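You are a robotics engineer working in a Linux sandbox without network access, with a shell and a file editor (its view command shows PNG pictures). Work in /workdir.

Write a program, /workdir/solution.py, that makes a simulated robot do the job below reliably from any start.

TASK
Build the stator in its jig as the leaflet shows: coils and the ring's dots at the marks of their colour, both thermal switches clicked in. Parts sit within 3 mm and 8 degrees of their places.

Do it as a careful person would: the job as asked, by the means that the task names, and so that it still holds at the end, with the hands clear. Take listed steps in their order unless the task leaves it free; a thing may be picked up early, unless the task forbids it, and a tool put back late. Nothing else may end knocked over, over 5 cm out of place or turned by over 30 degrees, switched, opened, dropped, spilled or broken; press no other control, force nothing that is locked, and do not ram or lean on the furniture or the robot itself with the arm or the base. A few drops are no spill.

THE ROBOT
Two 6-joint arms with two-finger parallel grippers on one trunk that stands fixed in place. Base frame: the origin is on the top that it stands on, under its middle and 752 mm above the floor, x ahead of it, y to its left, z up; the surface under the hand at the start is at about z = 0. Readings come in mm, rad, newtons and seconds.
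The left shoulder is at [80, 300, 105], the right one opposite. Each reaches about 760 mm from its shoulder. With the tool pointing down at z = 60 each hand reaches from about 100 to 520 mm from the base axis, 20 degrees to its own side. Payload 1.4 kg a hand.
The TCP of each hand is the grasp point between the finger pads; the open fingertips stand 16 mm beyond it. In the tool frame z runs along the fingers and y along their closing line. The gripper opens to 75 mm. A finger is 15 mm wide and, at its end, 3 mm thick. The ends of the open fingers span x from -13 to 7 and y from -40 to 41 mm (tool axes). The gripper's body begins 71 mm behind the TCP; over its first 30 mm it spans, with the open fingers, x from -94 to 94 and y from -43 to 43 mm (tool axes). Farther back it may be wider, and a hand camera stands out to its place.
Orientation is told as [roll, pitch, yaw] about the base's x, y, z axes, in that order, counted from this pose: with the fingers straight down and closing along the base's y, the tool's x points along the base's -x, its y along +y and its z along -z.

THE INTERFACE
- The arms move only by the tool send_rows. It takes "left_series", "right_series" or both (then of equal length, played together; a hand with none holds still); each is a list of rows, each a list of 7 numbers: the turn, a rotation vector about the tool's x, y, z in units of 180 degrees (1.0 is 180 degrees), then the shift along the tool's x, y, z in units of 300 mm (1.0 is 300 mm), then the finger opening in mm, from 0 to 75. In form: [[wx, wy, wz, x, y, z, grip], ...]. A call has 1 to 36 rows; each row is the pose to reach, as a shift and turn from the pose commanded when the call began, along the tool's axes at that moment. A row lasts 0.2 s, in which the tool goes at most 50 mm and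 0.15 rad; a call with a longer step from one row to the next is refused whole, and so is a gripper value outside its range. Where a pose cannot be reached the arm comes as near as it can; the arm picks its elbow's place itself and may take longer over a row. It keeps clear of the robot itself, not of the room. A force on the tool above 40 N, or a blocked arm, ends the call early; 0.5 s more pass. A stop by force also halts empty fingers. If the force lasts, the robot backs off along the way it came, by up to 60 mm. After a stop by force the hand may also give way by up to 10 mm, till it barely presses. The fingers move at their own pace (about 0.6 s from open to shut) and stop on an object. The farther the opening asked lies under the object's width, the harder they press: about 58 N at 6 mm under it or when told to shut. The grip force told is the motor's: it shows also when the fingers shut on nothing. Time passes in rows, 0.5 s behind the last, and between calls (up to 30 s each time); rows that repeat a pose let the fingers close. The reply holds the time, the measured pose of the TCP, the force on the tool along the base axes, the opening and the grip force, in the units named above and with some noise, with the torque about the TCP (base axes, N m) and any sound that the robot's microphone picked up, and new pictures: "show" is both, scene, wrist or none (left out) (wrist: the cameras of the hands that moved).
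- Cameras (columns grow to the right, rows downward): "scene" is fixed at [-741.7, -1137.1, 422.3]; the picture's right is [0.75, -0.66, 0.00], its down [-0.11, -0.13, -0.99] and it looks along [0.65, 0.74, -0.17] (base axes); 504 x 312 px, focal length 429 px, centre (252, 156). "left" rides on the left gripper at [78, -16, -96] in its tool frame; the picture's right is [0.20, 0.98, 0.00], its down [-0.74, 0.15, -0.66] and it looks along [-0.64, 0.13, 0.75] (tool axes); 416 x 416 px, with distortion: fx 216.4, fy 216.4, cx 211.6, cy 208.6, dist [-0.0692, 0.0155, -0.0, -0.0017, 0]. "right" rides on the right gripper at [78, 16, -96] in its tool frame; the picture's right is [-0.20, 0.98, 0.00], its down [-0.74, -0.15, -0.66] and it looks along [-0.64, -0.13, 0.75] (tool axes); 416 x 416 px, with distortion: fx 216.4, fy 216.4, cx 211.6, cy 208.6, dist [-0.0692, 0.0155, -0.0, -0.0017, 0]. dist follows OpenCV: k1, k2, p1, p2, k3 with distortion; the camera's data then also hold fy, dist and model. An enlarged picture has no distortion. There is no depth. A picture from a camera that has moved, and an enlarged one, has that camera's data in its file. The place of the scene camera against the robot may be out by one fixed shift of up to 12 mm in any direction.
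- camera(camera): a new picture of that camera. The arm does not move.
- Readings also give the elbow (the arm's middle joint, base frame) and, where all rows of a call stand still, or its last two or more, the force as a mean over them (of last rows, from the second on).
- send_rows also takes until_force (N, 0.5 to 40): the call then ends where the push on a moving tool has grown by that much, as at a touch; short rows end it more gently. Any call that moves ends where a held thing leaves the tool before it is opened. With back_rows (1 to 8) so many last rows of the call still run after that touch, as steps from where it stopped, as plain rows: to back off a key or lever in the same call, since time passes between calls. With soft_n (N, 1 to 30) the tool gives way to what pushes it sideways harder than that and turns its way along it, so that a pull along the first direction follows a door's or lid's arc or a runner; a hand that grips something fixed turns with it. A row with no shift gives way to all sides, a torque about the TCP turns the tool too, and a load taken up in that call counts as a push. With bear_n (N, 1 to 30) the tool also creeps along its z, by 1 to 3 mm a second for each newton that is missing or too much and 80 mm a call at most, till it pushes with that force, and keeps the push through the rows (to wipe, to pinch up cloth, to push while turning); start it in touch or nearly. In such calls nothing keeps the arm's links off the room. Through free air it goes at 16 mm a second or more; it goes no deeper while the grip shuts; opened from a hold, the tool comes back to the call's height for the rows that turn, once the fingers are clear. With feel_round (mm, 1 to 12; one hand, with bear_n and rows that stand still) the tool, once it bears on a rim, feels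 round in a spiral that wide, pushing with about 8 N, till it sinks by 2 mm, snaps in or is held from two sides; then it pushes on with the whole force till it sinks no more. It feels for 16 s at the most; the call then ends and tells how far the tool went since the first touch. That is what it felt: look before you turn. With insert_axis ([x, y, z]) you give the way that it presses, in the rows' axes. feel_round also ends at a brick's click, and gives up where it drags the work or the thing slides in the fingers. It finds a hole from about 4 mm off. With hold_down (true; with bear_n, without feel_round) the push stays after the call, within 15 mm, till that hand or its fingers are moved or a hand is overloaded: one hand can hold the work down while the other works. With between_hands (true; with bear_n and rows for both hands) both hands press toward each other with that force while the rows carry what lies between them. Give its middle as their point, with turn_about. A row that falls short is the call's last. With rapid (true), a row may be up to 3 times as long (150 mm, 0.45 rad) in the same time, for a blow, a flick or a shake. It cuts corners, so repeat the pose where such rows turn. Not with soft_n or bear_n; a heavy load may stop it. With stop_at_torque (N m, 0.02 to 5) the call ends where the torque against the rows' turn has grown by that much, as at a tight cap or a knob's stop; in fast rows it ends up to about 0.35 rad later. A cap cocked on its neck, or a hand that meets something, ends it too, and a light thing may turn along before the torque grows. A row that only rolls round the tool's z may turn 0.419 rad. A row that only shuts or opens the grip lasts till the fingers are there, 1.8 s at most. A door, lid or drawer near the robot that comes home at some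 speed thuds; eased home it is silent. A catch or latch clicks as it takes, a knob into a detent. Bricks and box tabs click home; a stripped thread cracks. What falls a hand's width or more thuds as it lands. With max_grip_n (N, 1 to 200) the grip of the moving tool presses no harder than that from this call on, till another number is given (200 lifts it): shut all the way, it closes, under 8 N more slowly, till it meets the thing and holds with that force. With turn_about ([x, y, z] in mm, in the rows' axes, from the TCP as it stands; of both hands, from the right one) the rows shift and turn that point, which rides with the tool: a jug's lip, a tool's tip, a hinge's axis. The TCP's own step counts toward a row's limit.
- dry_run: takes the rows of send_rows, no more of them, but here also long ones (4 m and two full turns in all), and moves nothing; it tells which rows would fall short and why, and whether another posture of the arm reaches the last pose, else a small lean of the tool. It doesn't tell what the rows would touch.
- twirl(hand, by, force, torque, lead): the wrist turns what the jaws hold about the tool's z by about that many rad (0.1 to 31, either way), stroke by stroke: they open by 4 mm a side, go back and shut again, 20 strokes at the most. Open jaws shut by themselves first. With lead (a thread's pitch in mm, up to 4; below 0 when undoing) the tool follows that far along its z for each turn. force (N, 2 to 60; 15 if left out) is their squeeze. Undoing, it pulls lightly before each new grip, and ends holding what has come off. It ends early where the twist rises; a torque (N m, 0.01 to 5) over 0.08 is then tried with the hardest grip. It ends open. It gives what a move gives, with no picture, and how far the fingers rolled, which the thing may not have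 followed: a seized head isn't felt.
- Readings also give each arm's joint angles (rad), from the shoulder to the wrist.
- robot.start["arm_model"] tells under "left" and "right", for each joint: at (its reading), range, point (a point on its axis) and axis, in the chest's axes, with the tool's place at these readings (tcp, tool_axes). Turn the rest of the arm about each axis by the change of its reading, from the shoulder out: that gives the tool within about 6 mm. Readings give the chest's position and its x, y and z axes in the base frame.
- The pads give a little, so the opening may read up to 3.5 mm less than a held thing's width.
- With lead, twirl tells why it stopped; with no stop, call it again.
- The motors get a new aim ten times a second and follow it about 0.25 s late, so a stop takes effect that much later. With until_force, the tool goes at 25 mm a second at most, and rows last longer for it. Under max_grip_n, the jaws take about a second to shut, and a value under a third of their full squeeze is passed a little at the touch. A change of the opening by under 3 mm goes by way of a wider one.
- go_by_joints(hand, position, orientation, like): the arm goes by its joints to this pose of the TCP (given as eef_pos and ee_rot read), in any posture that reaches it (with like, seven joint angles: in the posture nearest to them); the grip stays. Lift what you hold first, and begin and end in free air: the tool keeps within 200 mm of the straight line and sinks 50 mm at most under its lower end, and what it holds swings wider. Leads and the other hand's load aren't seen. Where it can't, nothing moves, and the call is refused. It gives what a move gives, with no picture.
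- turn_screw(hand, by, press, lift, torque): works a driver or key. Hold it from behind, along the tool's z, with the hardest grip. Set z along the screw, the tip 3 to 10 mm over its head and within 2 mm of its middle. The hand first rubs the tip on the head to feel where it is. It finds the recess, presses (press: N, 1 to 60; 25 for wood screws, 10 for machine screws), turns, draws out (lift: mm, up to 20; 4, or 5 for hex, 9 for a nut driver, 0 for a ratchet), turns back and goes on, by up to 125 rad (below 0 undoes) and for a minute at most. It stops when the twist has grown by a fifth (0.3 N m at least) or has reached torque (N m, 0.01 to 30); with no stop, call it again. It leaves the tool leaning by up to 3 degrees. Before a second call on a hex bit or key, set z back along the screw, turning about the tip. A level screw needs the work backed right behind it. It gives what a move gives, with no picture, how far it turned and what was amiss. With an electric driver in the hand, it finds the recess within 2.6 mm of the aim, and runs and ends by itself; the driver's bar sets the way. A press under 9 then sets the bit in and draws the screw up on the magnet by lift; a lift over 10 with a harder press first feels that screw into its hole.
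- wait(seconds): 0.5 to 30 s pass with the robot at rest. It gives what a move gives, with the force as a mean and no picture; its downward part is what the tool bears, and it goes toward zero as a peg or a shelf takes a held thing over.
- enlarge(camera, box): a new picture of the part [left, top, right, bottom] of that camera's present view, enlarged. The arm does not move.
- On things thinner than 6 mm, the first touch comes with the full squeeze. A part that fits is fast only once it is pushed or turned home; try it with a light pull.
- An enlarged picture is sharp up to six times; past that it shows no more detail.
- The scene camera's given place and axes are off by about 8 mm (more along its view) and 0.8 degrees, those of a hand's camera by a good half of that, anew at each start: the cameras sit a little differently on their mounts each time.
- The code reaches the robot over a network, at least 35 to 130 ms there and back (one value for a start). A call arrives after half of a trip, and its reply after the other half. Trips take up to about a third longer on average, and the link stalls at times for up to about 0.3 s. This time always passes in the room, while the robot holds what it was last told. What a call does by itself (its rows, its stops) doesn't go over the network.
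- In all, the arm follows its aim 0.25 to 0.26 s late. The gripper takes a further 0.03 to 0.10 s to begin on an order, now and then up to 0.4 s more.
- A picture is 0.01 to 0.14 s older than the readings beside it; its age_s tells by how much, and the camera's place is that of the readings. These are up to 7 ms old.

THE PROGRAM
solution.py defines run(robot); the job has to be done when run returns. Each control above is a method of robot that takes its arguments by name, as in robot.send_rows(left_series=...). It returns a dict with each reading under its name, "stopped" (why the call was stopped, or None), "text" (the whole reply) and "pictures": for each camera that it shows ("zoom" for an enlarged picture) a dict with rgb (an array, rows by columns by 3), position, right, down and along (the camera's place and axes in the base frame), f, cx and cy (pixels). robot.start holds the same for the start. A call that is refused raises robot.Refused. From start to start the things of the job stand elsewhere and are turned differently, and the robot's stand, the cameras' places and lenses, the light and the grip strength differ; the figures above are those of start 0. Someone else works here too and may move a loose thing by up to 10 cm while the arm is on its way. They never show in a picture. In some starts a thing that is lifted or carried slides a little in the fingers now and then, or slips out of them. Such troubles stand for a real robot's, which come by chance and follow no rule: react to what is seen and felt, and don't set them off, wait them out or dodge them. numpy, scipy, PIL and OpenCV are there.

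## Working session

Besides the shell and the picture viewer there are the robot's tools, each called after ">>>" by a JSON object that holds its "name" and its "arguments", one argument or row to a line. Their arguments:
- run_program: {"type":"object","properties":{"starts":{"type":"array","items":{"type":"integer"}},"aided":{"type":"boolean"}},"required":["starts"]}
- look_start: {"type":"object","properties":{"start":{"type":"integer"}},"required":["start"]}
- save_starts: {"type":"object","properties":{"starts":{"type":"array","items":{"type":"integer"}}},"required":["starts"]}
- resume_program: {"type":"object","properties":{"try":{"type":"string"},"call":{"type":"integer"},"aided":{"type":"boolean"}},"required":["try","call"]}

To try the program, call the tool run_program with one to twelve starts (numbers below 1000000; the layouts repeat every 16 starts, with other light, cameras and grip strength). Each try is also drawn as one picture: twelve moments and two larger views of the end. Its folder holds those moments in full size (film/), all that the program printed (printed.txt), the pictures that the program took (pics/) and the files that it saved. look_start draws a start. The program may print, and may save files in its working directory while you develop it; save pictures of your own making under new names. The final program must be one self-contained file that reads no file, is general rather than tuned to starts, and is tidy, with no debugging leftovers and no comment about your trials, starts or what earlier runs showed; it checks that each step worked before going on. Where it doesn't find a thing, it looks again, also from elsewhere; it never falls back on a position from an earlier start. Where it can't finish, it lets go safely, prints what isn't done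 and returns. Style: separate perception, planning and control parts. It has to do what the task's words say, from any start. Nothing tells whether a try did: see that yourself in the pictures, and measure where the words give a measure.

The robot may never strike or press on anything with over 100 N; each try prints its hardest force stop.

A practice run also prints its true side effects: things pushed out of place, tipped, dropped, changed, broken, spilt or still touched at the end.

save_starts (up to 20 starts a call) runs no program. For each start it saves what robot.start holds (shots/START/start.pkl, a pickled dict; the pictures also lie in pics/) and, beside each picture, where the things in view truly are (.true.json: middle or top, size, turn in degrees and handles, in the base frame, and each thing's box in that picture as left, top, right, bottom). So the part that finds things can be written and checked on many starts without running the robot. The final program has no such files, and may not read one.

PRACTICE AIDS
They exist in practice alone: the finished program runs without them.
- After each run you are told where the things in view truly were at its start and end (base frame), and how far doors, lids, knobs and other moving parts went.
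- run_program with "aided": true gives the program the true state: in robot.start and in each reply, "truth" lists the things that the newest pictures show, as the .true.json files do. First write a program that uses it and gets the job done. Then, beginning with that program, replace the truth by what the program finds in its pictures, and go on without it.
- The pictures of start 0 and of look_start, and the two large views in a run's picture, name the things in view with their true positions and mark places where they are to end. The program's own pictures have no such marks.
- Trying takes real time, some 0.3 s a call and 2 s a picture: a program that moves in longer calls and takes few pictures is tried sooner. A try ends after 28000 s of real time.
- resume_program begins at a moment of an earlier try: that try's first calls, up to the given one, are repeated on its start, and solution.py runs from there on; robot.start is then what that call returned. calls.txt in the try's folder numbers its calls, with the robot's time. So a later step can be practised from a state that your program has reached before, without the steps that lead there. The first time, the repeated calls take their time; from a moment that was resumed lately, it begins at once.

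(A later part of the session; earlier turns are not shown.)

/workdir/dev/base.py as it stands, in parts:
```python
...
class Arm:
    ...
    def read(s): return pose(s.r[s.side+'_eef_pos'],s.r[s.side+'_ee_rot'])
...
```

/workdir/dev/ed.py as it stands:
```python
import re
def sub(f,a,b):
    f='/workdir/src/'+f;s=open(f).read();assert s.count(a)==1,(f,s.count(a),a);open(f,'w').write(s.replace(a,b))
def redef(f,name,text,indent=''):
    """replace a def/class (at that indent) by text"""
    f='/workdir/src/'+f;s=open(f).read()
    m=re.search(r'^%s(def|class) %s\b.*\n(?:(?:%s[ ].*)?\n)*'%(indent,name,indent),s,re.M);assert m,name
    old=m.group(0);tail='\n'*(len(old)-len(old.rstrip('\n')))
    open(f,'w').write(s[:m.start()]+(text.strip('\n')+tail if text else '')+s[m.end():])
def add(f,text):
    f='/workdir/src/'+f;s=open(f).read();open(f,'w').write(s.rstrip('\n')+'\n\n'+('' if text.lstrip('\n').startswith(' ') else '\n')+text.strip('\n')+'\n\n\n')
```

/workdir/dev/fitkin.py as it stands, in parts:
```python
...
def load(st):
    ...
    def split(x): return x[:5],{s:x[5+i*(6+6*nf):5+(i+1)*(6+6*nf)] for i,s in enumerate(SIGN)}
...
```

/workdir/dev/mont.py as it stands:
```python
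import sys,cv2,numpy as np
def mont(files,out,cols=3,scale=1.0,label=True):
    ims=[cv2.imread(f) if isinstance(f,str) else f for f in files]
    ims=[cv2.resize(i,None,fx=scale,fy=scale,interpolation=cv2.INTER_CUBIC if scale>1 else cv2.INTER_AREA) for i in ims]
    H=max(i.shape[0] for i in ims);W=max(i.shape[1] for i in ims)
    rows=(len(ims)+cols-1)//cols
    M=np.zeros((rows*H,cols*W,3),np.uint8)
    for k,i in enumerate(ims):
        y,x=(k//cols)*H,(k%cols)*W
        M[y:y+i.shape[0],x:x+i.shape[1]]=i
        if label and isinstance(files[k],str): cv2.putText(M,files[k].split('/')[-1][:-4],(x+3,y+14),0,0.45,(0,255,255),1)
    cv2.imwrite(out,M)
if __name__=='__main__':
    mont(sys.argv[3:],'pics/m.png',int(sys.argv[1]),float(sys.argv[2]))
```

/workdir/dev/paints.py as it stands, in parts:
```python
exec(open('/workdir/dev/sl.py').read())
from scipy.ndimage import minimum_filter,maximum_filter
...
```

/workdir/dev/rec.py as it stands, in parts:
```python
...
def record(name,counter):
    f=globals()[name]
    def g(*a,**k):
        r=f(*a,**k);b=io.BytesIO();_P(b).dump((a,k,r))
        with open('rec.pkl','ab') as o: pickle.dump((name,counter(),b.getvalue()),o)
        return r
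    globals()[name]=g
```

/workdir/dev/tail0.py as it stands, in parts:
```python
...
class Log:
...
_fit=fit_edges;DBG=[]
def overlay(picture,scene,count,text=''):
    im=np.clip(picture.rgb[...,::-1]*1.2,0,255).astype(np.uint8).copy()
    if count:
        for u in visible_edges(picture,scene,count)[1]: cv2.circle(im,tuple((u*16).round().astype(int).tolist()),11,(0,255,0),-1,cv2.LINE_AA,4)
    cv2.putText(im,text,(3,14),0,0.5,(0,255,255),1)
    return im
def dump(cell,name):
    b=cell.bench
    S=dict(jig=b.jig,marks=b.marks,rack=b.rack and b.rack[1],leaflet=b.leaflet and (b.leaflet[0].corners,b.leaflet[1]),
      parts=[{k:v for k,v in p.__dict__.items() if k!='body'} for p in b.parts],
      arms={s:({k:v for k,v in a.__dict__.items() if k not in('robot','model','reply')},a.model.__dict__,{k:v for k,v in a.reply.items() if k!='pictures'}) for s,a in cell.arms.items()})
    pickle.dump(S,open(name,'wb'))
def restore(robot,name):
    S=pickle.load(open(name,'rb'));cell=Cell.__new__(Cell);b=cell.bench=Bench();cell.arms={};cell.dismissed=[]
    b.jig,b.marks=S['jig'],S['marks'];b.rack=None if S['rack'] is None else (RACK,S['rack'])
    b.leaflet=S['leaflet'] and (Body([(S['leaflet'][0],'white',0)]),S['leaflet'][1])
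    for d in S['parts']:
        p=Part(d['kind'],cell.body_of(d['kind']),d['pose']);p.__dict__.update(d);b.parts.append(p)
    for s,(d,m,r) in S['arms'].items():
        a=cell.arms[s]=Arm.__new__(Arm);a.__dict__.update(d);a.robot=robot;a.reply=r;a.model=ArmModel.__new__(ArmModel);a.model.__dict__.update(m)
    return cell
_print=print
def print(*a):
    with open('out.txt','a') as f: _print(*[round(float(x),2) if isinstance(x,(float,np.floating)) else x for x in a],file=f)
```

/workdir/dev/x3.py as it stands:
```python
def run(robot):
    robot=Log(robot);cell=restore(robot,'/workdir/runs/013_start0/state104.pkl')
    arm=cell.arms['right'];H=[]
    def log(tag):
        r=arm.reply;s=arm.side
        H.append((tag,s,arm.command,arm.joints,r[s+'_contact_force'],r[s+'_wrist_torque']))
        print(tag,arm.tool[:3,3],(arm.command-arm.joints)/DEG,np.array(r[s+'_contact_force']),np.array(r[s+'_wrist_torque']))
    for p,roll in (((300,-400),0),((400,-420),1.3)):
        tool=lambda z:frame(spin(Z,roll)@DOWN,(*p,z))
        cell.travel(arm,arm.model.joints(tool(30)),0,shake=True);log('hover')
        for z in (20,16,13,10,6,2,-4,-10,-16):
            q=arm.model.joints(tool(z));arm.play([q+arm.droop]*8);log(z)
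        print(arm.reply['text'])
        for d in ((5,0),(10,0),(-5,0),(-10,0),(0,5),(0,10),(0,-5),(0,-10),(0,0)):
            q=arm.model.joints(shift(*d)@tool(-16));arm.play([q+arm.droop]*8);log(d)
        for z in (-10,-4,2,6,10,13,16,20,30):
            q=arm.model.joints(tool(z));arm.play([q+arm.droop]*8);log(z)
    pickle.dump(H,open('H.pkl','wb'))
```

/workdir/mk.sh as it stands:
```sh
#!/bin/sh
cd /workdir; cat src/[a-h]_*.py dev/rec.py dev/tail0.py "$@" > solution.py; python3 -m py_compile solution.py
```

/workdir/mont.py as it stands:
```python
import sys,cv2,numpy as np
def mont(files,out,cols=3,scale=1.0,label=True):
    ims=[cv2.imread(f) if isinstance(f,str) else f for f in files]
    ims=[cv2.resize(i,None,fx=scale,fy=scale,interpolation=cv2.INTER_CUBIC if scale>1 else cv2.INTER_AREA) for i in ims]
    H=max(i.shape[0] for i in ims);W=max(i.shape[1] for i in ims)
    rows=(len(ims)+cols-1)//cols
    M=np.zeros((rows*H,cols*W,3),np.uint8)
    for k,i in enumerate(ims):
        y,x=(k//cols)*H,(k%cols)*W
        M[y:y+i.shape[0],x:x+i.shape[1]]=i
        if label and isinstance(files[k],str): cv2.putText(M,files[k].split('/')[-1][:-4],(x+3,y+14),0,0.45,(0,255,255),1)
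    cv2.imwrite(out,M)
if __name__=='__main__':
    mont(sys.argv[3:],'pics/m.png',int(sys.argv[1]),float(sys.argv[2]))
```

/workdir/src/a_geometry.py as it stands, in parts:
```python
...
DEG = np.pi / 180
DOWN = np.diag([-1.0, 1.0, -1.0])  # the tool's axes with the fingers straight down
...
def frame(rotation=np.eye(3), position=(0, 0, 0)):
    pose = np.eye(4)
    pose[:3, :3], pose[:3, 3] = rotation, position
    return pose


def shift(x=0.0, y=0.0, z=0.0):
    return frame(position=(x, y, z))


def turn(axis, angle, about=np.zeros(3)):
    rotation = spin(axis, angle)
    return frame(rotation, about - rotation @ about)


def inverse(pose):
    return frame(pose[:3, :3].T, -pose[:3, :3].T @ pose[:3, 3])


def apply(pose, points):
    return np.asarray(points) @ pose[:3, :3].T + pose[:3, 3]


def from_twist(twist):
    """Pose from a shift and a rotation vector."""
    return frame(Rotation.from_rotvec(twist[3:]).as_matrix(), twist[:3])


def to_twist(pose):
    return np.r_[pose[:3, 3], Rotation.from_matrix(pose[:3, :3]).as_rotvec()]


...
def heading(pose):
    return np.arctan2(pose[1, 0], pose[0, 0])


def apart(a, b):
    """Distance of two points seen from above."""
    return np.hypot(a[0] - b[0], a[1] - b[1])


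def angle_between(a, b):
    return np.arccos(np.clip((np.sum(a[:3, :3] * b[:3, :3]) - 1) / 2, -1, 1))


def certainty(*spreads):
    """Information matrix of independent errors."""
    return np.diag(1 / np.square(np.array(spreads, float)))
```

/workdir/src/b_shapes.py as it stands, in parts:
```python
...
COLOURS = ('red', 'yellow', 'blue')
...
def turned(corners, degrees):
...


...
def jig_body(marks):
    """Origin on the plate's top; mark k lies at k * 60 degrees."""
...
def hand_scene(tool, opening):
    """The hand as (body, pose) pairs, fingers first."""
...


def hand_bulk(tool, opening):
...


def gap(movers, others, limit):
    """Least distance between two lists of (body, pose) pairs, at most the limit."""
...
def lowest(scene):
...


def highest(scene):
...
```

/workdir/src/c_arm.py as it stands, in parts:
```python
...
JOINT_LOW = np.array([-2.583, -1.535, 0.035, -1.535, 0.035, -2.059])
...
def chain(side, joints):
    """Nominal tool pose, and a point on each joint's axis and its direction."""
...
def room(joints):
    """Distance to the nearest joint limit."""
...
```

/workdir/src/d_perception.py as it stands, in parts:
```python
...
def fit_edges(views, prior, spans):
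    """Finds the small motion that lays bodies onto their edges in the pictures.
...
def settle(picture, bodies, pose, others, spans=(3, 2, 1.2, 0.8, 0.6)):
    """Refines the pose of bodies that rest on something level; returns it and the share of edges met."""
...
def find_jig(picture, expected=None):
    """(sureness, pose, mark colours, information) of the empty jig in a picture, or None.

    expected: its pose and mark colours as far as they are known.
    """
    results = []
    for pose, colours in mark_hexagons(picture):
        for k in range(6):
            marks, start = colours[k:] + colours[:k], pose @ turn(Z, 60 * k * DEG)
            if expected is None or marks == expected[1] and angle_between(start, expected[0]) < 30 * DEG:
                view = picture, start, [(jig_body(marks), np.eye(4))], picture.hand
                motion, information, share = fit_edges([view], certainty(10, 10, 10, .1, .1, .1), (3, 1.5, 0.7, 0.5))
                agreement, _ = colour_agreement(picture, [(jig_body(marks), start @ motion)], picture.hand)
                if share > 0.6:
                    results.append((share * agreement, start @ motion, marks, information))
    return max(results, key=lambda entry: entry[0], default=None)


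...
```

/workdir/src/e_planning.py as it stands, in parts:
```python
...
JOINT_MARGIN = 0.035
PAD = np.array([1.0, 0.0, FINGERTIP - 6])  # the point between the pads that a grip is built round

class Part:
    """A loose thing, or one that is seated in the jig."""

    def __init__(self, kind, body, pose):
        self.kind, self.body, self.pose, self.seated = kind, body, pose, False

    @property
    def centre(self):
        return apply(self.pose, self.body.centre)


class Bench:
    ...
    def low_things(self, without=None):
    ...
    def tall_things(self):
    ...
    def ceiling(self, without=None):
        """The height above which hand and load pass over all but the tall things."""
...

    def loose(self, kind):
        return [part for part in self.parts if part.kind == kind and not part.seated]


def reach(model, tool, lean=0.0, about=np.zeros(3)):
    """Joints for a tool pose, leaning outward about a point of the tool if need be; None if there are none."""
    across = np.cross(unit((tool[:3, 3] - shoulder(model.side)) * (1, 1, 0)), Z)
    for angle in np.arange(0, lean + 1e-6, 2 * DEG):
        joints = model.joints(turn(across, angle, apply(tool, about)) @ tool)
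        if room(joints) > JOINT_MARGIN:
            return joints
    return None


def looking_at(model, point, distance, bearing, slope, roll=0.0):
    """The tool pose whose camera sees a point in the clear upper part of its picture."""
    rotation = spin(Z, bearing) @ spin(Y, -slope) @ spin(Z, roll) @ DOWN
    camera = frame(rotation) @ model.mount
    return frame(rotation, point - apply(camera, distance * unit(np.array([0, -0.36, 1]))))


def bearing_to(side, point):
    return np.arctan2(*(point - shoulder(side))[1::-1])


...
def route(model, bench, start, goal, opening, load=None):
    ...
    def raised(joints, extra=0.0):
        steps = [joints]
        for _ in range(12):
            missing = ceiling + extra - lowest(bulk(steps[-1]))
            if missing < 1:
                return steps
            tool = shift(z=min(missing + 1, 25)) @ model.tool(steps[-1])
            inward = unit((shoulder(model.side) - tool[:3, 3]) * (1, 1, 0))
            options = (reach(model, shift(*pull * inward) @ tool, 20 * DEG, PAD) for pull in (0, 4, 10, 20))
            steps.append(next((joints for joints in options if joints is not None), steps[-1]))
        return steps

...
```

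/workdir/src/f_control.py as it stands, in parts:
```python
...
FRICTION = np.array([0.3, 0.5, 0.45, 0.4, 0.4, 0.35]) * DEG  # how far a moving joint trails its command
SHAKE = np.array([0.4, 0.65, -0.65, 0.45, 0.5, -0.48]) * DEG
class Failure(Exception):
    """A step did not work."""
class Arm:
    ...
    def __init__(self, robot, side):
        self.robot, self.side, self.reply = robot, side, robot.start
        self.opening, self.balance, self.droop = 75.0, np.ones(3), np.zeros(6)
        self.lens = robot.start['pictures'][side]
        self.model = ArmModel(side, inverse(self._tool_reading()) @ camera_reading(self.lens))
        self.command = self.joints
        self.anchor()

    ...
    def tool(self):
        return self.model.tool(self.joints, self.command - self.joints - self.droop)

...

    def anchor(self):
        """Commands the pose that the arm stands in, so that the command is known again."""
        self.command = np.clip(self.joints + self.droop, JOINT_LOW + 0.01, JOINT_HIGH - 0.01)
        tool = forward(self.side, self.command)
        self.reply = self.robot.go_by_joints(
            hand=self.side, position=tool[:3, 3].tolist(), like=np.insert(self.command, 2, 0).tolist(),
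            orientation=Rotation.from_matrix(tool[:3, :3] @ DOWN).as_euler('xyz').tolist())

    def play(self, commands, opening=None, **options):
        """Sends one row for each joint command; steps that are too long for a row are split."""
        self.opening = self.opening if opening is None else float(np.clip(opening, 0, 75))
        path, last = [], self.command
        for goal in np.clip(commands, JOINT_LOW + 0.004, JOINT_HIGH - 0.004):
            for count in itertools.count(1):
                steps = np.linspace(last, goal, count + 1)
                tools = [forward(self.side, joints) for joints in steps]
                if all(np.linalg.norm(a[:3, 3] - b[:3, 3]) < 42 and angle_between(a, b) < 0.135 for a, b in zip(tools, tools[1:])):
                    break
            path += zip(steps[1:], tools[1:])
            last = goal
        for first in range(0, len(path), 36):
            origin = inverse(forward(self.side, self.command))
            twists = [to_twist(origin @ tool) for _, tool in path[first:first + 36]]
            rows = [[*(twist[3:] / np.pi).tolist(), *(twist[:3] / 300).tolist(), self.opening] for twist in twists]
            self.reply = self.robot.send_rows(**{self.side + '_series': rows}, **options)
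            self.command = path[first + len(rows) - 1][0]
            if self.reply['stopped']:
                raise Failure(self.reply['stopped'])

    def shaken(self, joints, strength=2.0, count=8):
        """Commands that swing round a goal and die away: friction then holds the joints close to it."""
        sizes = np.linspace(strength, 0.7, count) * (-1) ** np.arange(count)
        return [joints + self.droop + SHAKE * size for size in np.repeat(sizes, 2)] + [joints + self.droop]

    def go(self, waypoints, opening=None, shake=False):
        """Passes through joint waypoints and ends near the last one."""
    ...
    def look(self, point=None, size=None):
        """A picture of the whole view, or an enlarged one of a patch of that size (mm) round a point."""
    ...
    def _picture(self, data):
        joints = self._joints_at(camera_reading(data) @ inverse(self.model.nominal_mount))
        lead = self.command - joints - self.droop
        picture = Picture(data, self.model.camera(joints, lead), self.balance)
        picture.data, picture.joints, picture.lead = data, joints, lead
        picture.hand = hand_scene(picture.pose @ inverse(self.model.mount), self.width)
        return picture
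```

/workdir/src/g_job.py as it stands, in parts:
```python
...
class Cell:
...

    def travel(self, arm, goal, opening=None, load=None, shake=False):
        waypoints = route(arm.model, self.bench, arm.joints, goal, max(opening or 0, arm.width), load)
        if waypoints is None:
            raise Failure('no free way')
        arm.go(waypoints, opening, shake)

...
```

```bash
cd /workdir
cat > /tmp/e.py <<'EOF'
exec(open('/workdir/dev/ed.py').read())
sub('d_perception.py',"if expected is None or marks == expected[1] and angle_between(start, expected[0]) < 30 * DEG:",
 "if marks[0] == 'red' and (expected is None or marks == expected[1] and angle_between(start, expected[0]) < 30 * DEG):")
sub('e_planning.py',"""        self.kind, self.body, self.pose, self.seated = kind, body, pose, False
""","""        self.kind, self.body, self.pose, self.seated = kind, body, pose, False

    @property
    def sort(self):
        return SORTS['coil' if self.kind in COLOURS else self.kind]
""")
sub('e_planning.py',"""class Part:
""",'''class Sort:
    """How one sort of part is handled.

    holds: (pad point, direction across the closing line in degrees, width, cost), in the part's frame.
    way_in: offsets from the seat at which the part is lined up, one after the other.
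    """

    def __init__(self, weight, push, way_in, holds):
        self.weight, self.push, self.way_in = weight, push, [shift(*offset) for offset in way_in]
        self.grips = [Grip(shift(*point) @ turn(Z, across * DEG) @ turn(Y, -pitch * DEG) @ frame(DOWN) @ shift(*-PAD),
                           width, cost + abs(pitch) / 20 + (pitch / 30) ** 2)
                      for point, across, width, cost in holds for pitch in (0, 10, -10, 20, -20, 30, -30, 40, -40, 50, 60)]


class Grip:
    def __init__(self, tool, width, cost):
        self.tool, self.width, self.cost = tool, width, cost


SORTS = {
    'yoke': Sort(7.0, 4, [(0, 0, 17)],
                 [(turned(np.array([45.5, 8 * side, 20]), 60 * k), 60 * k - 90 * side, 11, 0) for k in range(6) for side in (1, -1)]),
    'coil': Sort(1.0, 5, [(-1, 0, 50), (-1.2, 0, 31), (0, 0, 22)],
                 [((0, 0, 53.5), across, 11.4, 0) for across in (0, 180)] + [((0, 0, 53.5), across, 18, 1) for across in (90, 270)]),
    'wedge': Sort(0.1, 5, [(0, 0, 52)], [((x, 0, 54), across, 4.9, 0) for x in (-5, 5) for across in (0, 180)]),
    'ring': Sort(0.6, 5, [(0, 0, 14)],
                 [((0, y, 23.5), across, width, 0) for y in (-28, 28) for across, width in ((0, 14.8), (180, 14.8), (90, 22.8), (270, 22.8))]),
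    'switch': Sort(0.1, 20, [(0, 0, 12)], [((0, 0, 19), across, 7.9, 0) for across in (0, 180)])}


class Part:
''')
sub('e_planning.py',"""    def loose(self, kind):
        return [part for part in self.parts if part.kind == kind and not part.seated]
""",'''    def loose(self, kind):
        return [part for part in self.parts if part.kind == kind and not part.seated]

    def seated(self, kind):
        return next((part for part in self.parts if part.kind == kind and part.seated), None)

    def seats(self, kind):
        """The free places of a kind of part, with the turns in which it fits."""
        if kind == 'yoke':
            return [self.jig @ shift(z=9)]
        yoke = self.seated('yoke').pose
        slots = [yoke @ turn(Z, 60 * k * DEG) for k in range(6)]
        halves = np.eye(4), turn(Z, np.pi)
        if kind in COLOURS:
            seats = [slot @ shift(28) for slot, colour in zip(slots, self.marks) if colour == kind]
        elif kind == 'wedge':
            seats = [slot @ turn(Z, 30 * DEG) @ shift(31.5) @ half for slot in slots for half in halves]
        elif kind == 'ring':
            seats = [yoke @ shift(z=52) @ half for half in halves]
        else:
            seats = [self.seated('ring').pose @ end @ shift(0, 28, 16) @ half for end in halves for half in halves]
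        taken = [part.pose[:3, 3] for part in self.parts if part.seated and part.kind == kind]
        return [seat for seat in seats if all(apart(seat[:3, 3], place) > 10 for place in taken)]
''')
sub('e_planning.py',"return [self.jig @ shift(z=9)]","return [self.jig @ shift(z=9) @ turn(Z, 60 * k * DEG) for k in range(6)]")
sub('e_planning.py',"""        yoke = self.seated('yoke').pose
        slots = [yoke @ turn(Z, 60 * k * DEG) for k in range(6)]
""","""        yoke = self.seated('yoke').pose
        yoke = yoke @ turn(Z, -round(heading(inverse(self.jig) @ yoke) / (60 * DEG)) * 60 * DEG)
        slots = [yoke @ turn(Z, 60 * k * DEG) for k in range(6)]
""")
add('e_planning.py','''
def posture_cost(model, tools):
    """Cost of standing in each of some tool poses, by how near the joint limits are; None if one is out of reach."""
    least = min(room(model.joints(tool)) for tool in tools)
    return None if least < JOINT_MARGIN else 0.1 / least


def clearance_cost(bench, part, tool, opening):
    """Cost of the open hand's nearness to other things; None if it would touch."""
    hand = hand_bulk(tool, opening)
    least = min(gap(hand, bench.low_things(part), 6), gap(hand, bench.tall_things(), 16) - 10, lowest(hand))
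    return None if least < 0.5 else 3 / least - 0.5


class Move:
    """One way to carry a part to a pose."""

    def __init__(self, cost, side, part, grip, goal):
        self.cost, self.side, self.part, self.grip, self.goal = cost, side, part, grip, goal


def cheapest_move(models, bench, parts, seats):
    """The best way to put one of some parts straight into one of some seats, or None."""
    sort, options = parts[0].sort, []
    for (side, model), grip in itertools.product(models.items(), sort.grips):
        picks = [(posture_cost(model, [shift(z=z) @ part.pose @ grip.tool for z in (0, 30)]), part) for part in parts]
        picks = [entry for entry in picks if entry[0] is not None]
        for seat in seats if picks else ():
            cost = posture_cost(model, [seat @ offset @ grip.tool for offset in (np.eye(4), sort.way_in[0])])
            if cost is not None:
                options += [Move(grip.cost + cost + more, side, part, grip, seat) for more, part in picks]
    best = None
    for move in sorted(options, key=lambda move: move.cost):
        if best and best.cost < move.cost:
            break
        for pose, spare in ((move.goal, 4), (move.part.pose, 12)):
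            cost = clearance_cost(bench, move.part, pose @ move.grip.tool, move.grip.width + spare)
            move.cost += np.inf if cost is None else cost
        if move.cost < (best.cost if best else np.inf):
            best = move
    return best
''')
sub('e_planning.py',"""            options = (reach(model, shift(*pull * inward) @ tool, 20 * DEG, PAD) for pull in (0, 4, 10, 20))""",
"""            pivot = load[1][:3, 3] if load else PAD
            options = (reach(model, shift(*pull * inward) @ tool, 20 * DEG, pivot) for pull in (0, 4, 10, 20))""")
# control
sub('f_control.py',"SHAKE = ","STIFFNESS = np.array([80, 80, 80, 10, 10, 10])  # N m per rad\nSHAKE = ")
sub('f_control.py',"self.opening, self.balance, self.droop = 75.0, np.ones(3), np.zeros(6)",
 "self.opening, self.balance, self.droop = 75.0, np.ones(3), np.zeros(6)\n        self.load = None  # the held part and its pose in the tool's frame")
sub('f_control.py',"""    def anchor(self):""",'''    def pushing(self, joints, point, force):
        """How far the commands must lead the joints for a force (N, base axes) at a point of the tool."""
        tool, points, axes = chain(self.side, joints)
        return np.cross(axes, apply(tool, point) - points) @ force / 1000 / STIFFNESS

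    def holding(self, joints, share=1.0):
        """The command that holds the arm, and a share of its load's weight, at some joint angles."""
        if not self.load:
            return joints + self.droop
        part, hold = self.load
        return joints + self.droop + self.pushing(joints, apply(hold, part.body.centre), share * part.sort.weight * Z)

    def anchor(self):''')
sub('f_control.py',"np.clip(self.joints + self.droop, JOINT_LOW","np.clip(self.holding(self.joints), JOINT_LOW")
sub('f_control.py',"self.command - self.joints - self.droop)","self.command - self.holding(self.joints))")
sub('f_control.py',"lead = self.command - joints - self.droop","lead = self.command - self.holding(joints)")
sub('f_control.py',"""                raise Failure(self.reply['stopped'])""","""                reason = self.reply['stopped']
                self.anchor()
                raise Failure(reason)""")
redef('f_control.py','shaken','''
    def shaken(self, joints, strength=2.0, count=8):
        """Commands that swing round a goal and die away: friction then holds the joints close to it."""
        sizes = np.linspace(strength, 0.7, count) * (-1) ** np.arange(count)
        return [self.holding(joints) + SHAKE * size for size in np.repeat(sizes, 2)] + [self.holding(joints)]
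''','    ')
redef('f_control.py','go','''
    def go(self, waypoints, opening=None, shake=0.0):
        """Passes through joint waypoints and ends near the last one, the nearer the more it shakes there."""
        steps = np.diff([self.joints] + list(waypoints), axis=0)
        commands = [self.holding(joints) + FRICTION * np.tanh(step / (0.2 * DEG)) for joints, step in zip(waypoints, steps)]
        self.play(commands + (self.shaken(waypoints[-1], shake) if shake else commands[-1:]), opening)
        if shake >= 2:
            self.droop += 0.5 * (waypoints[-1] - self.joints)

    def joints_for(self, tool):
        joints = self.model.joints(tool)
        if room(joints) < 0.005:
            raise Failure('out of reach')
        return joints

    def slide(self, start, goal, dither=1.0, pace=2.0, force=0.0):
        """Moves the tool along a line, by so many mm a swing, with a dither that takes the friction out."""
        count = int(np.ceil(np.linalg.norm(goal[:3, 3] - start[:3, 3]) / pace / 2)) * 2 + 2
        twist, commands = to_twist(inverse(start) @ goal), []
        for k in range(1, count + 5):
            joints = self.joints_for(start @ from_twist(twist * min(1, k / count)))
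            commands += [self.holding(joints) + SHAKE * dither * (-1) ** (k + 1)] * 2
        self.play(commands + [self.holding(joints)])

    def set_fingers(self, opening):
        self.play([self.command] * 5, opening)
''','    ')
sub('g_job.py',"def travel(self, arm, goal, opening=None, load=None, shake=False):","def travel(self, arm, goal, opening=None, shake=0.0):")
sub('g_job.py',"max(opening or 0, arm.width), load)","max(opening or 0, arm.width), arm.load)")
sub('f_control.py',"""        picture.hand = hand_scene(picture.pose @ inverse(self.model.mount), self.width)
""","""        picture.tool = picture.pose @ inverse(self.model.mount)
        picture.hand = hand_scene(picture.tool, self.width)
""")
add('g_job.py','''
    def inspect(self, arm, part):
        """Corrects the pose of a part that stands in the arm's view; returns the share of its edges met."""
        picture = arm.look(part.centre, 2 * part.body.radius + 30)
        pose, share = settle(picture, [(part.body, np.eye(4))], part.pose, picture.hand + self.bench.low_things(part), (5, 3, 2, 1.2, 0.8, 0.6))
        print(' inspect', round(share, 2), tw(inverse(part.pose) @ pose))
        part.pose = pose
        return share

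    def check_hold(self, arm, spread=1.0):
        part, hold = arm.load
        picture = arm.look(apply(arm.tool @ hold, part.body.centre), 2 * part.body.radius + 15)
        origin = picture.tool @ shift(*PAD)
        view = picture, origin, [(part.body, shift(*-PAD) @ hold)], picture.hand + self.bench.low_things(part)
        motion, _, share = fit_edges([view], certainty(2 * spread, 0.5, 1.5 * spread, .015, .03 * spread, .015), (3, 2, 1.2, 0.8, 0.6))
        arm.load = part, shift(*PAD) @ motion @ shift(*-PAD) @ hold
        print(' hold', round(share, 2), tw(motion), 'width', arm.width)
        return share

    def pick(self, arm, part, grip):
        opening = grip.width + 16
        above = max(8, highest([(part.body, part.pose)]) + 10 - lowest(hand_bulk(part.pose @ grip.tool, opening)))
        self.travel(arm, arm.joints_for(shift(z=above + 10) @ part.pose @ grip.tool), opening, 2)
        self.inspect(arm, part)
        arm.go([arm.joints_for(shift(z=above) @ part.pose @ grip.tool)], shake=2)
        self.inspect(arm, part)
        arm.slide(shift(z=above) @ part.pose @ grip.tool, part.pose @ grip.tool, pace=4)
        self.inspect(arm, part)
        print(' at grip', tw(inverse(part.pose @ grip.tool) @ arm.tool))
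        before = arm.tool
        arm.set_fingers(0)
        print(' closed', arm.width, tw(inverse(before) @ arm.tool))
        offset = to_twist(inverse(before @ shift(*PAD)) @ part.pose @ grip.tool @ shift(*PAD)) * (1, 0, 1, 0, 1, 0)
        start = arm.tool
        arm.load = part, shift(*PAD) @ from_twist(offset) @ shift(*-PAD) @ inverse(grip.tool)
        arm.go([arm.joints_for(shift(z=z) @ start) for z in (0, 0, 5, 10, 20, 30)], shake=2)
        print(' lifted', tw(inverse(start) @ arm.tool), arm.droop / DEG, np.array(arm.reply[arm.side + '_mean force']) if arm.side + '_mean force' in arm.reply else None)
        self.check_hold(arm)

    def register(self, arm):
        """The motion that lays the jig, with what is seated in it, onto the arm's view."""
        bench, (part, hold) = self.bench, arm.load or (None, None)
        picture = arm.look(bench.jig[:3, 3], 200)
        guides = [entry for entry in (bench.seated('yoke'), bench.seated('ring')) if entry]
        movers = [(jig_body(bench.marks), np.eye(4))] + [(guide.body, inverse(bench.jig) @ guide.pose) for guide in guides]
        others = picture.hand + [(other.body, other.pose) for other in bench.parts if other is not part and other not in guides]
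        others += [(part.body, picture.tool @ hold)] if part else []
        motion, _, share = fit_edges([(picture, bench.jig, movers, others)], certainty(2, 2, 1, .003, .003, .01), (3, 1.5, 0.8, 0.6))
        print(' register', round(share, 2), tw(motion))
        return bench.jig @ motion @ inverse(bench.jig), picture.tool

    def line_up(self, arm, goal, tolerance, tries=4, shake=2):
        for attempt in range(tries + 1):
            motion, tool = self.register(arm)
            wanted = motion @ goal @ inverse(arm.load[1])
            error = to_twist(inverse(motion @ goal) @ tool @ arm.load[1])
            print('  error', tw(from_twist(error)))
            if attempt == tries or np.hypot(*error[:2]) < tolerance and abs(error[2]) < 2 and abs(error[3:]).max() < 0.8 * DEG:
                return motion
            arm.go([arm.joints_for(wanted)], shake=shake)
''')
EOF
python3 /tmp/e.py
cat >> dev/tail0.py <<'EOF'
def tw(p): return to_twist(p)*(1,1,1,57.3,57.3,57.3)
EOF
python3 - <<'EOF'
s=open('/workdir/dev/tail0.py').read()
s=s.replace("arms={s:({k:v for k,v in a.__dict__.items() if k not in('robot','model','reply')}","loads={s:a.load and (b.parts.index(a.load[0]),a.load[1]) for s,a in cell.arms.items()},\n      arms={s:({k:v for k,v in a.__dict__.items() if k not in('robot','model','reply','load')}")
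s=s.replace("a.model.__dict__.update(m)\n","a.model.__dict__.update(m)\n        l=S.get('loads',{}).get(s);a.load=l and (b.parts[l[0]],l[1])\n")
open('/workdir/dev/tail0.py','w').write(s)
EOF
cat > /tmp/t.py <<'EOF'
exec(open('/workdir/dev/sl.py').read())
exec(open('/workdir/dev/tail0.py').read().split('_print=print')[0].replace('def overlay','def overlay_'))
for f in ('013_start0/state104.pkl','013_start5/state93.pkl'):
    cell=restore(None,'/workdir/runs/'+f);b=cell.bench;print(b.marks,b.jig[:3,3],heading(b.jig)/DEG)
    models={s:a.model for s,a in cell.arms.items()}
    for kind in ['yoke']+['red']*2+['yellow']*2+['blue']*2+['wedge']*6+['ring']+['switch']*2:
        t=time.time();m=cheapest_move(models,b,b.loose(kind),b.seats(kind))
        if m is None: print(kind,None);p=b.loose(kind)[0];p.pose=b.seats(kind)[0];p.seated=True;continue
        print(kind,m.side,round(m.cost,2),round(m.grip.cost,2),m.part.pose[:3,3],m.grip.tool[:3,3],round(time.time()-t,2))
        m.part.pose=m.goal;m.part.seated=True
EOF
python3 /tmp/t.py
```

```text
('red', 'yellow', 'blue', 'red', 'yellow', 'blue') [332.78  29.23   8.  ] 87.87064367670693
yoke left 0.6 0.0 [419.32 184.    -0.39] [-28.81  35.9   28.  ] 0.81
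red left 1.54 0.61 [178.51  77.25   2.87] [ 0.4  -0.   61.55] 0.47
red left 1.82 0.61 [407.99 322.72  -2.11] [-0.4   0.   61.55] 0.11
yellow left 1.71 0.61 [285.72 253.86   1.6 ] [-0.4   0.   61.55] 0.25
yellow left 7.4 1.61 [418.83 408.51   0.71] [ 0.    0.4  61.55] 0.13
blue left 1.79 0.0 [343.28 310.63  -1.84] [ 1.   0.  61.5] 0.28
blue left 3.63 2.44 [217.38 237.99  -1.29] [ 0.    1.8  61.36] 0.18
wedge right 3.02 0.0 [ 390.83 -321.84    3.83] [ 6.  0. 62.] 2.41
wedge right 5.91 0.61 [ 392.15 -285.86    3.9 ] [ 7.37  0.   61.7 ] 3.21
wedge right 6.36 2.5 [ 393.46 -249.89    3.97] [-8.13  0.   61.43] 2.19
wedge left 9.59 3.78 [ 397.41 -141.96    4.18] [-9.38  0.   60.77] 1.36
wedge None
wedge None
ring right 1.19 0.61 [ 185.49 -116.66   -0.51] [-0.4  28.   31.55] 0.36
switch right 1.57 0.61 [ 286.34 -291.85   -4.17] [-0.4   0.   27.05] 0.2
switch right 2.29 1.44 [ 280.89 -172.2     0.38] [-1.8   0.   26.86] 0.09
('red', 'yellow', 'blue', 'red', 'yellow', 'blue') [317.16  87.77   8.  ] 89.54618596432688
yoke left 0.42 0.0 [380.12 280.78  -0.01] [-28.81  35.9   28.  ] 0.7
red left 0.9 0.0 [386.53 440.9   -0.39] [-1.   0.  61.5] 0.28
red right 3.04 2.44 [ 91.33 109.07   0.07] [-0.   -1.8  61.36] 0.16
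yellow left 1.25 0.61 [225.07 300.39  -0.33] [-0.4   0.   61.55] 0.21
yellow left 2.4 1.44 [493.89 434.94   0.61] [ 1.8  -0.   61.36] 0.1
blue left 0.81 0.0 [220.63 532.37  -0.5 ] [ 1.   0.  61.5] 0.26
blue left 2.93 0.0 [220.81 407.74  -0.35] [-1.   0.  61.5] 0.14
wedge right 3.98 0.61 [ 385.14 -265.07    2.27] [ 7.37  0.   61.7 ] 2.14
wedge right 4.46 0.61 [ 385.45 -229.07    2.18] [ 7.37  0.   61.7 ] 2.22
wedge right 6.36 2.5 [ 385.76 -193.07    2.08] [-8.13  0.   61.43] 2.04
wedge left 6.49 2.5 [386.69 -85.07   1.8 ] [-8.13  0.   61.43] 1.19
wedge left 10.65 3.78 [ 386.38 -121.07    1.9 ] [-9.38  0.   60.77] 0.7
wedge None
ring left 0.65 0.0 [194.57 -24.72   0.07] [  0.  -27.   31.5] 0.48
switch left 1.45 0.61 [ 206.88 -118.71   -1.53] [ 0.4  -0.   27.05] 0.21
switch right 2.43 1.44 [ 320.67 -204.82   -3.39] [-1.8   0.   26.86] 0.08
```

```bash
cd /workdir && cat > dev/x3.py <<'EOF'
def forces(arm):
    r=arm.reply;s=arm.side
    return np.array(r[s+'_contact_force']),[l for l in r['text'].split('\n') if 'sound' in l or 'click' in l or 'thud' in l]
def do(cell,robot,kind):
    b=cell.bench;models={s:a.model for s,a in cell.arms.items()}
    m=cheapest_move(models,b,b.loose(kind),b.seats(kind));arm=cell.arms[m.side];part=m.part
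    print('==',kind,m.side,m.cost,robot.n)
    cell.pick(arm,part,m.grip)
    dump(cell,'state%d.pkl'%robot.n)
    top=m.goal@shift(z=max(b.ceiling(part)-m.goal[2,3]-6,part.sort.way_in[0][2,3]))
    cell.travel(arm,reach(arm.model,top@inverse(arm.load[1]),20*DEG,arm.load[1][:3,3]),shake=2)
    cell.check_hold(arm)
    at=top
    for offset in part.sort.way_in:
        motion,tool=cell.register(arm)
        arm.slide(motion@at@inverse(arm.load[1]),motion@m.goal@offset@inverse(arm.load[1]),pace=6);at=m.goal@offset
        motion=cell.line_up(arm,at,0.6,shake=1.5)
    dump(cell,'state%d.pkl'%robot.n)
    seat=motion@m.goal@inverse(arm.load[1])
    arm.slide(motion@at@inverse(arm.load[1]),seat)
    print('slid',tw(inverse(motion@m.goal)@arm.tool@arm.load[1]),forces(arm))
    q=arm.joints_for(seat);point=arm.load[1][:3,3]
    arm.play([arm.holding(q,0.5)]*2+[arm.holding(q,0)+arm.pushing(q,point,-part.sort.push*Z)+SHAKE*(-1)**(k//2) for k in range(8)]+[arm.holding(q,0)+arm.pushing(q,point,-part.sort.push*Z)])
    print('pushed',tw(inverse(motion@m.goal)@arm.tool@arm.load[1]),forces(arm))
    cell.check_hold(arm)
    motion,tool=cell.register(arm);print('seen',tw(inverse(motion@m.goal)@tool@arm.load[1]))
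    q=arm.joints
    arm.play([arm.holding(q,0)]*3);part.pose=m.goal;part.seated=True;arm.load=None
    arm.set_fingers(m.grip.width+5)
    start=arm.tool;arm.go([arm.joints_for(shift(z=z)@start) for z in (5,12,20,30)])
    motion,tool=cell.register(arm)
    picture=arm.look(part.centre,2*part.body.radius+20)
    origin=motion@part.pose
    mo,_,share=fit_edges([(picture,origin,[(part.body,np.eye(4))],picture.hand+[(bb,motion@p) for bb,p in b.low_things(part)])],certainty(1,1,3,.01,.01,.03),(3,1.5,.8,.6))
    print('seated',share,tw(mo));part.pose=part.pose@mo
    dump(cell,'state%d.pkl'%robot.n)
def run(robot):
    robot=Log(robot);robot.n=104;cell=restore(robot,'/workdir/runs/013_start0/state104.pkl')
    record('fit_edges',lambda:robot.n)
    for kind in ('yoke','red'): do(cell,robot,kind)
EOF
./mk.sh dev/x3.py
```

```text
(no output)
```

>>> {"name": "resume_program", "arguments": {
  "try": "runs/013_start0",
  "call": 104
}}

```text
start 0: the program crashed; ended at 168 s after 11 calls; force stops 0; side effects: none; picture: runs/015_start0/film.png
truly, at the start (base frame, mm): stator yoke middle [411.0, 198.0, 14.0], turned -94.0 degrees; red coil middle [177.0, 90.0, 32.0], turned 35.0 degrees; slot wedge middle [400.0, -130.0, 33.0], turned 0.0 degrees; yellow coil middle [402.0, 425.0, 32.0], turned 76.0 degrees; slot wedge middle [400.0, -166.0, 33.0], turned 0.0 degrees; blue coil middle [204.0, 248.0, 32.0], turned 138.0 degrees; slot wedge middle [400.0, -202.0, 33.0], turned 0.0 degrees; red coil middle [397.0, 333.0, 32.0], turned -31.0 degrees; slot wedge middle [400.0, -238.0, 33.0], turned 0.0 degrees; yellow coil middle [280.0, 263.0, 32.0], turned -1.0 degrees; slot wedge middle [400.0, -274.0, 33.0], turned 0.0 degrees; blue coil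 middle [330.0, 326.0, 32.0], turned 78.0 degrees; slot wedge middle [400.0, -310.0, 33.0], turned 0.0 degrees; link ring middle [188.0, -112.0, 12.0], turned -120.0 degrees; thermal switch middle [293.0, -284.0, 12.0], turned 45.0 degrees; wire spool middle [700.0, -420.0, 50.0], turned -82.0 degrees
truly, at the end (base frame, mm): stator yoke middle [372.0, 215.0, 14.0], turned -90.0 degrees; red coil middle [177.0, 90.0, 32.0], turned 35.0 degrees; slot wedge middle [400.0, -130.0, 33.0], turned 0.0 degrees; yellow coil middle [402.0, 425.0, 32.0], turned 76.0 degrees; slot wedge middle [400.0, -166.0, 33.0], turned 0.0 degrees; blue coil middle [204.0, 248.0, 32.0], turned 138.0 degrees; slot wedge middle [400.0, -202.0, 33.0], turned 0.0 degrees; red coil middle [397.0, 333.0, 32.0], turned -31.0 degrees; slot wedge middle [400.0, -238.0, 33.0], turned 0.0 degrees; yellow coil middle [280.0, 263.0, 32.0], turned -1.0 degrees; slot wedge middle [400.0, -274.0, 33.0], turned 0.0 degrees; blue coil middle [330.0, 326.0, 32.0], turned 78.0 degrees; slot wedge middle [400.0, -310.0, 33.0], turned 0.0 degrees; link ring middle [188.0, -112.0, 12.0], turned -120.0 degrees; thermal switch middle [288.0, -163.0, 12.0], turned -88.0 degrees; thermal switch middle [293.0, -284.0, 12.0], turned 45.0 degrees
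Traceback (most recent call last):
  File "solution.py", line 1494, in run
    for kind in ('yoke','red'): do(cell,robot,kind)
                                ~~^^^^^^^^^^^^^^^^^
  File "solution.py", line 1465, in do
    cell.travel(arm,reach(arm.model,top@inverse(arm.load[1]),20*DEG,arm.load[1][:3,3]),shake=2)
    ~~~~~~~~~~~^^^^^^^^^^^^^^^^^^^^^^^^^^^^^^^^^^^^^^^^^^^^^^^^^^^^^^^^^^^^^^^^^^^^^^^^^^^^^^^^
  File "solution.py", line 1229, in travel
    arm.go(waypoints, opening, shake)
    ~~~~~~^^^^^^^^^^^^^^^^^^^^^^^^^^^
  File "solution.py", line 1159, in go
    self.play(commands + (self.shaken(waypoints[-1], shake) if shake else commands[-1:]), opening)
    ~~~~~~~~~^^^^^^^^^^^^^^^^^^^^^^^^^^^^^^^^^^^^^^^^^^^^^^^^^^^^^^^^^^^^^^^^^^^^^^^^^^^^^^^^^^^^^
  File "solution.py", line 1148, in play
    raise Failure(reason)
<run_path>.Failure: stopped in row 8 (left hand): the held thing left the tool; the commanded pose is now the measured one
```

```bash
cd /workdir && cat runs/015_start0/out.txt | cut -c1-300 | sed 's/  */ /g'
```

```text
== yoke left 0.6 104
 inspect 0.78 [ 0.74 -0.43 0.28 0.16 0. 0.19]
 inspect 0.77 [-0.5 -0.03 -0.1 0.03 -0.07 -0.16]
 inspect 0.79 [-0.39 -1.16 0.22 0.03 -0.01 0.01]
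 at grip [-1.05 0.12 -0.31 0.23 -0.17 -0.24]
 closed 10.6 [ 0.83 0.18 0.15 -0.13 0.12 0.17]
 lifted [ 2.78 1.42 -32.58 -0.29 0.18 0.17] [-0.06 0.08 0. -0.37 0.07 0.07] None
 hold 0.93 [-2.12 -0.01 0.07 -0.06 -0. 0.01] width 10.6
```

View /workdir/runs/015_start0/film.png

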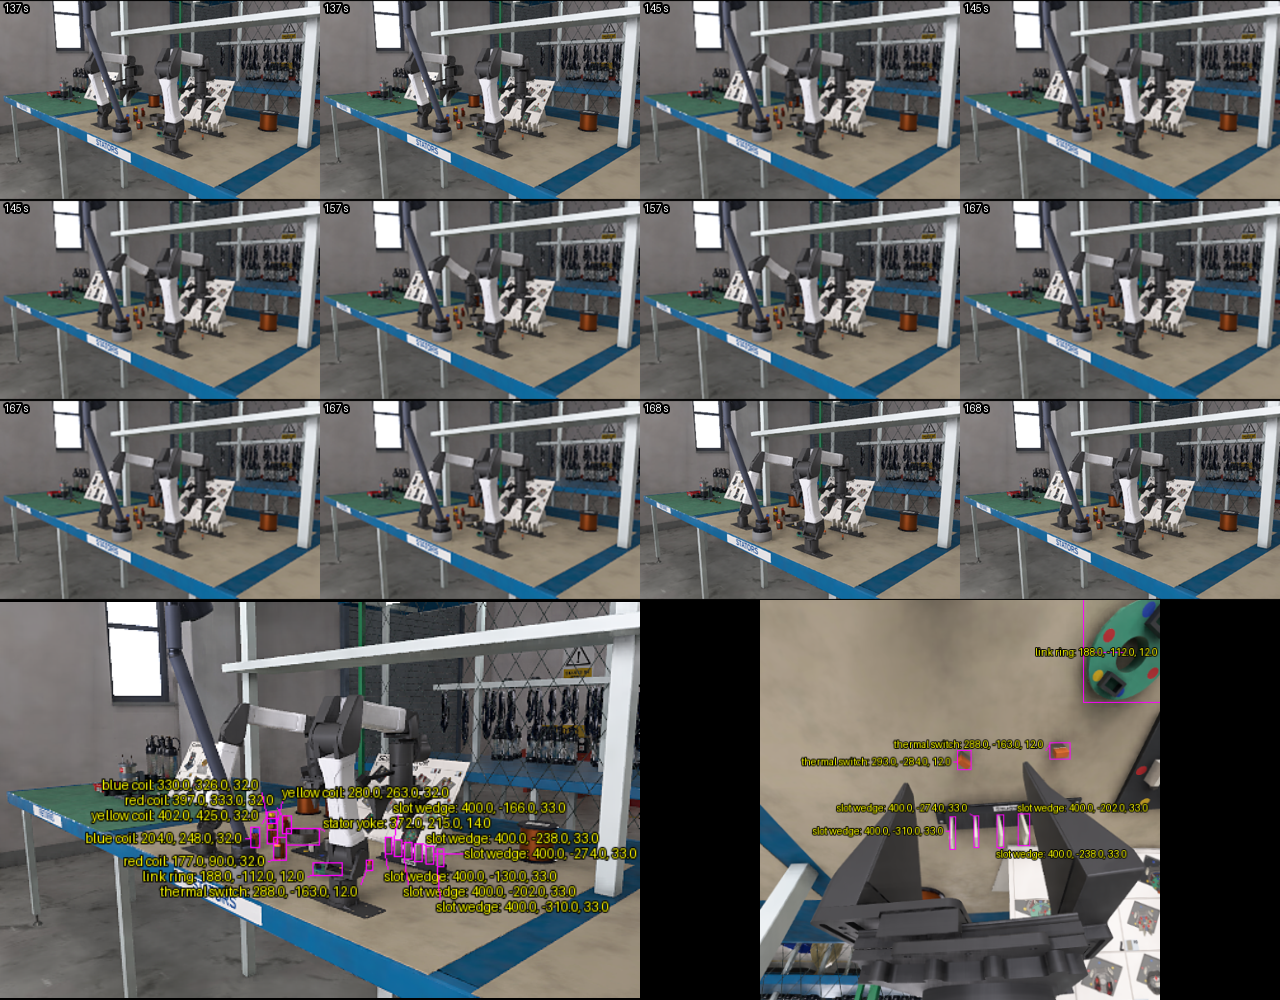

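```bash
cd /workdir && tail -14 runs/015_start0/calls.txt; ls runs/015_start0/pics | grep png | tail; python3 mont.py 4 0.8 $(ls runs/015_start0/pics/*zoom.png | tail -4)
```

```text
102 137.3 s send_rows
103 138.4 s send_rows
104 138.0 s send_rows
105 144.9 s send_rows
106 145.0 s enlarge
107 150.5 s send_rows
108 150.6 s enlarge
109 157.2 s send_rows
110 157.4 s enlarge
111 159.4 s send_rows
112 164.7 s send_rows
113 164.8 s enlarge
114 167.3 s send_rows
115 168.2 s go_by_joints
128_zoom.png
130_zoom.png
133_zoom.png
136_zoom.png
```

View /workdir/pics/m.png

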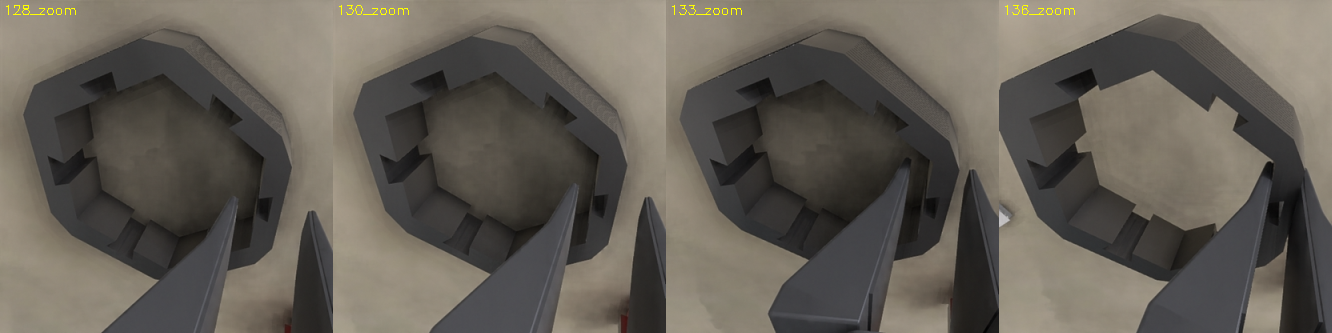

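```bash
cd /workdir && python3 - <<'EOF'
exec(open('/workdir/dev/ed.py').read())
sub('f_control.py',"""                reason = self.reply['stopped']
                self.anchor()
                raise Failure(reason)""","""                self.command = self.joints
                raise Failure(self.reply['stopped'])""")
s=open('dev/x3.py').read()
open('dev/do.py','w').write(s[:s.index('def run')])
EOF
cat > dev/x4.py <<'EOF'
def run(robot):
    robot=Log(robot);robot.n=113;cell=restore(robot,'/workdir/runs/015_start0/state113.pkl')
    arm=cell.arms['left'];start=arm.tool
    print(robot.start['text'])
    for d in ((0,0,0),(0,0,15),(0,0,30),(0,0,45),(-10,-15,50),(-20,-30,50),(-30,-45,50),(-40,-70,50),(-40,-100,50)):
        try: arm.go(list(np.linspace(arm.joints,arm.joints_for(shift(*d)@start),5)))
        except Failure as e: print(e,arm.reply['text']);return
        print(d,arm.tool[:3,3],arm.width,arm.reply['left_finger_force'],forces(arm));cell.check_hold(arm)
EOF
./mk.sh dev/do.py dev/x4.py
```

```text
(no output)
```

>>> {"name": "resume_program", "arguments": {
  "try": "runs/015_start0",
  "call": 113
}}

```text
start 0: the program ran to its end; ended at 184 s after 18 calls; force stops 0; side effects: ss yoke is still touched; picture: runs/016_start0/film.png
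truly, at the start (base frame, mm): stator yoke middle [411.0, 198.0, 14.0], turned -94.0 degrees; red coil middle [177.0, 90.0, 32.0], turned 35.0 degrees; slot wedge middle [400.0, -130.0, 33.0], turned 0.0 degrees; yellow coil middle [402.0, 425.0, 32.0], turned 76.0 degrees; slot wedge middle [400.0, -166.0, 33.0], turned 0.0 degrees; blue coil middle [204.0, 248.0, 32.0], turned 138.0 degrees; slot wedge middle [400.0, -202.0, 33.0], turned 0.0 degrees; red coil middle [397.0, 333.0, 32.0], turned -31.0 degrees; slot wedge middle [400.0, -238.0, 33.0], turned 0.0 degrees; yellow coil middle [280.0, 263.0, 32.0], turned -1.0 degrees; slot wedge middle [400.0, -274.0, 33.0], turned 0.0 degrees; blue coil middle [330.0, 326.0, 32.0], turned 78.0 degrees; slot wedge middle [400.0, -310.0, 33.0], turned 0.0 degrees; link ring middle [188.0, -112.0, 12.0], turned -120.0 degrees; thermal switch middle [293.0, -284.0, 12.0], turned 45.0 degrees; wire spool middle [700.0, -420.0, 50.0], turned -82.0 degrees
truly, at the end (base frame, mm): stator yoke middle [370.0, 96.0, 97.0], turned -94.0 degrees; red coil middle [177.0, 90.0, 32.0], turned 35.0 degrees; slot wedge middle [400.0, -130.0, 33.0], turned 0.0 degrees; yellow coil middle [402.0, 425.0, 32.0], turned 76.0 degrees; slot wedge middle [400.0, -166.0, 33.0], turned 0.0 degrees; blue coil middle [204.0, 248.0, 32.0], turned 138.0 degrees; slot wedge middle [400.0, -202.0, 33.0], turned 0.0 degrees; red coil middle [397.0, 333.0, 32.0], turned -31.0 degrees; slot wedge middle [400.0, -238.0, 33.0], turned 0.0 degrees; yellow coil middle [280.0, 263.0, 32.0], turned -1.0 degrees; slot wedge middle [400.0, -274.0, 33.0], turned 0.0 degrees; blue coil middle [330.0, 326.0, 32.0], turned 78.0 degrees; slot wedge middle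 [400.0, -310.0, 33.0], turned 0.0 degrees; link ring middle [188.0, -112.0, 12.0], turned -120.0 degrees; thermal switch middle [288.0, -163.0, 12.0], turned -88.0 degrees; thermal switch middle [293.0, -284.0, 12.0], turned 45.0 degrees
```

```bash
cd /workdir && cat runs/016_start0/out.txt | cut -c1-300 | sed 's/  */ /g'
```

```text
1.78 times; it has an f, cx and cy of its own
(0, 0, 0) [374.59 202.77 59.07] 10.9 58.1 (array([-0.1, 0.4, -5.9]), [])
 hold 0.91 [-0.4 -0. 0.96 -0.03 -0.16 0.03] width 10.9
(0, 0, 15) [374.96 202.93 73.16] 10.9 58.1 (array([-0.2, 0.4, -8.2]), [])
 hold 0.93 [-0.03 -0.02 0.02 0. -0.03 -0.01] width 10.9
(0, 0, 30) [374.26 202.93 89.27] 10.9 58.0 (array([ 0.6, 0. , -7.8]), [])
 hold 0.92 [-0.01 -0. 0. -0. -0. 0. ] width 10.9
(0, 0, 45) [374.8 201.97 102.89] 10.9 58.3 (array([ 0. , 0.3, -7.2]), [])
 hold 0.92 [-0.01 0. -0. -0.01 -0.01 -0. ] width 10.9
(-10, -15, 50) [367.48 187.54 110.53] 10.9 58.0 (array([ 1.9, 0.6, -5.8]), [])
 hold 0.92 [-0.02 -0.01 0.03 0. -0.01 -0. ] width 10.9
(-20, -30, 50) [357.61 172.76 111.23] 10.9 58.5 (array([ 2.2, -0.6, -5.4]), [])
 hold 0.93 [-0. 0.01 -0.01 -0.02 -0. 0.01] width 10.9
(-30, -45, 50) [345.36 158.54 110.26] 10.9 57.9 (array([ 0.7, 0.5, -6. ]), [])
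 hold 0.93 [-0.02 0. 0.03 0.02 0.01 0. ] width 10.9
(-40, -70, 50) [335.91 134.03 110.84] 10.9 57.6 (array([-1. , 0.4, -6.7]), [])
 hold 0.92 [ 0.04 -0. -0.04 -0.02 0. -0.03] width 10.9
(-40, -100, 50) [332.81 103.24 112.86] 10.9 58.0 (array([-3.4, 1.5, -7.3]), [])
 hold 0.92 [-0.05 0.01 0.04 0.01 0.01 0.02] width 10.9
```

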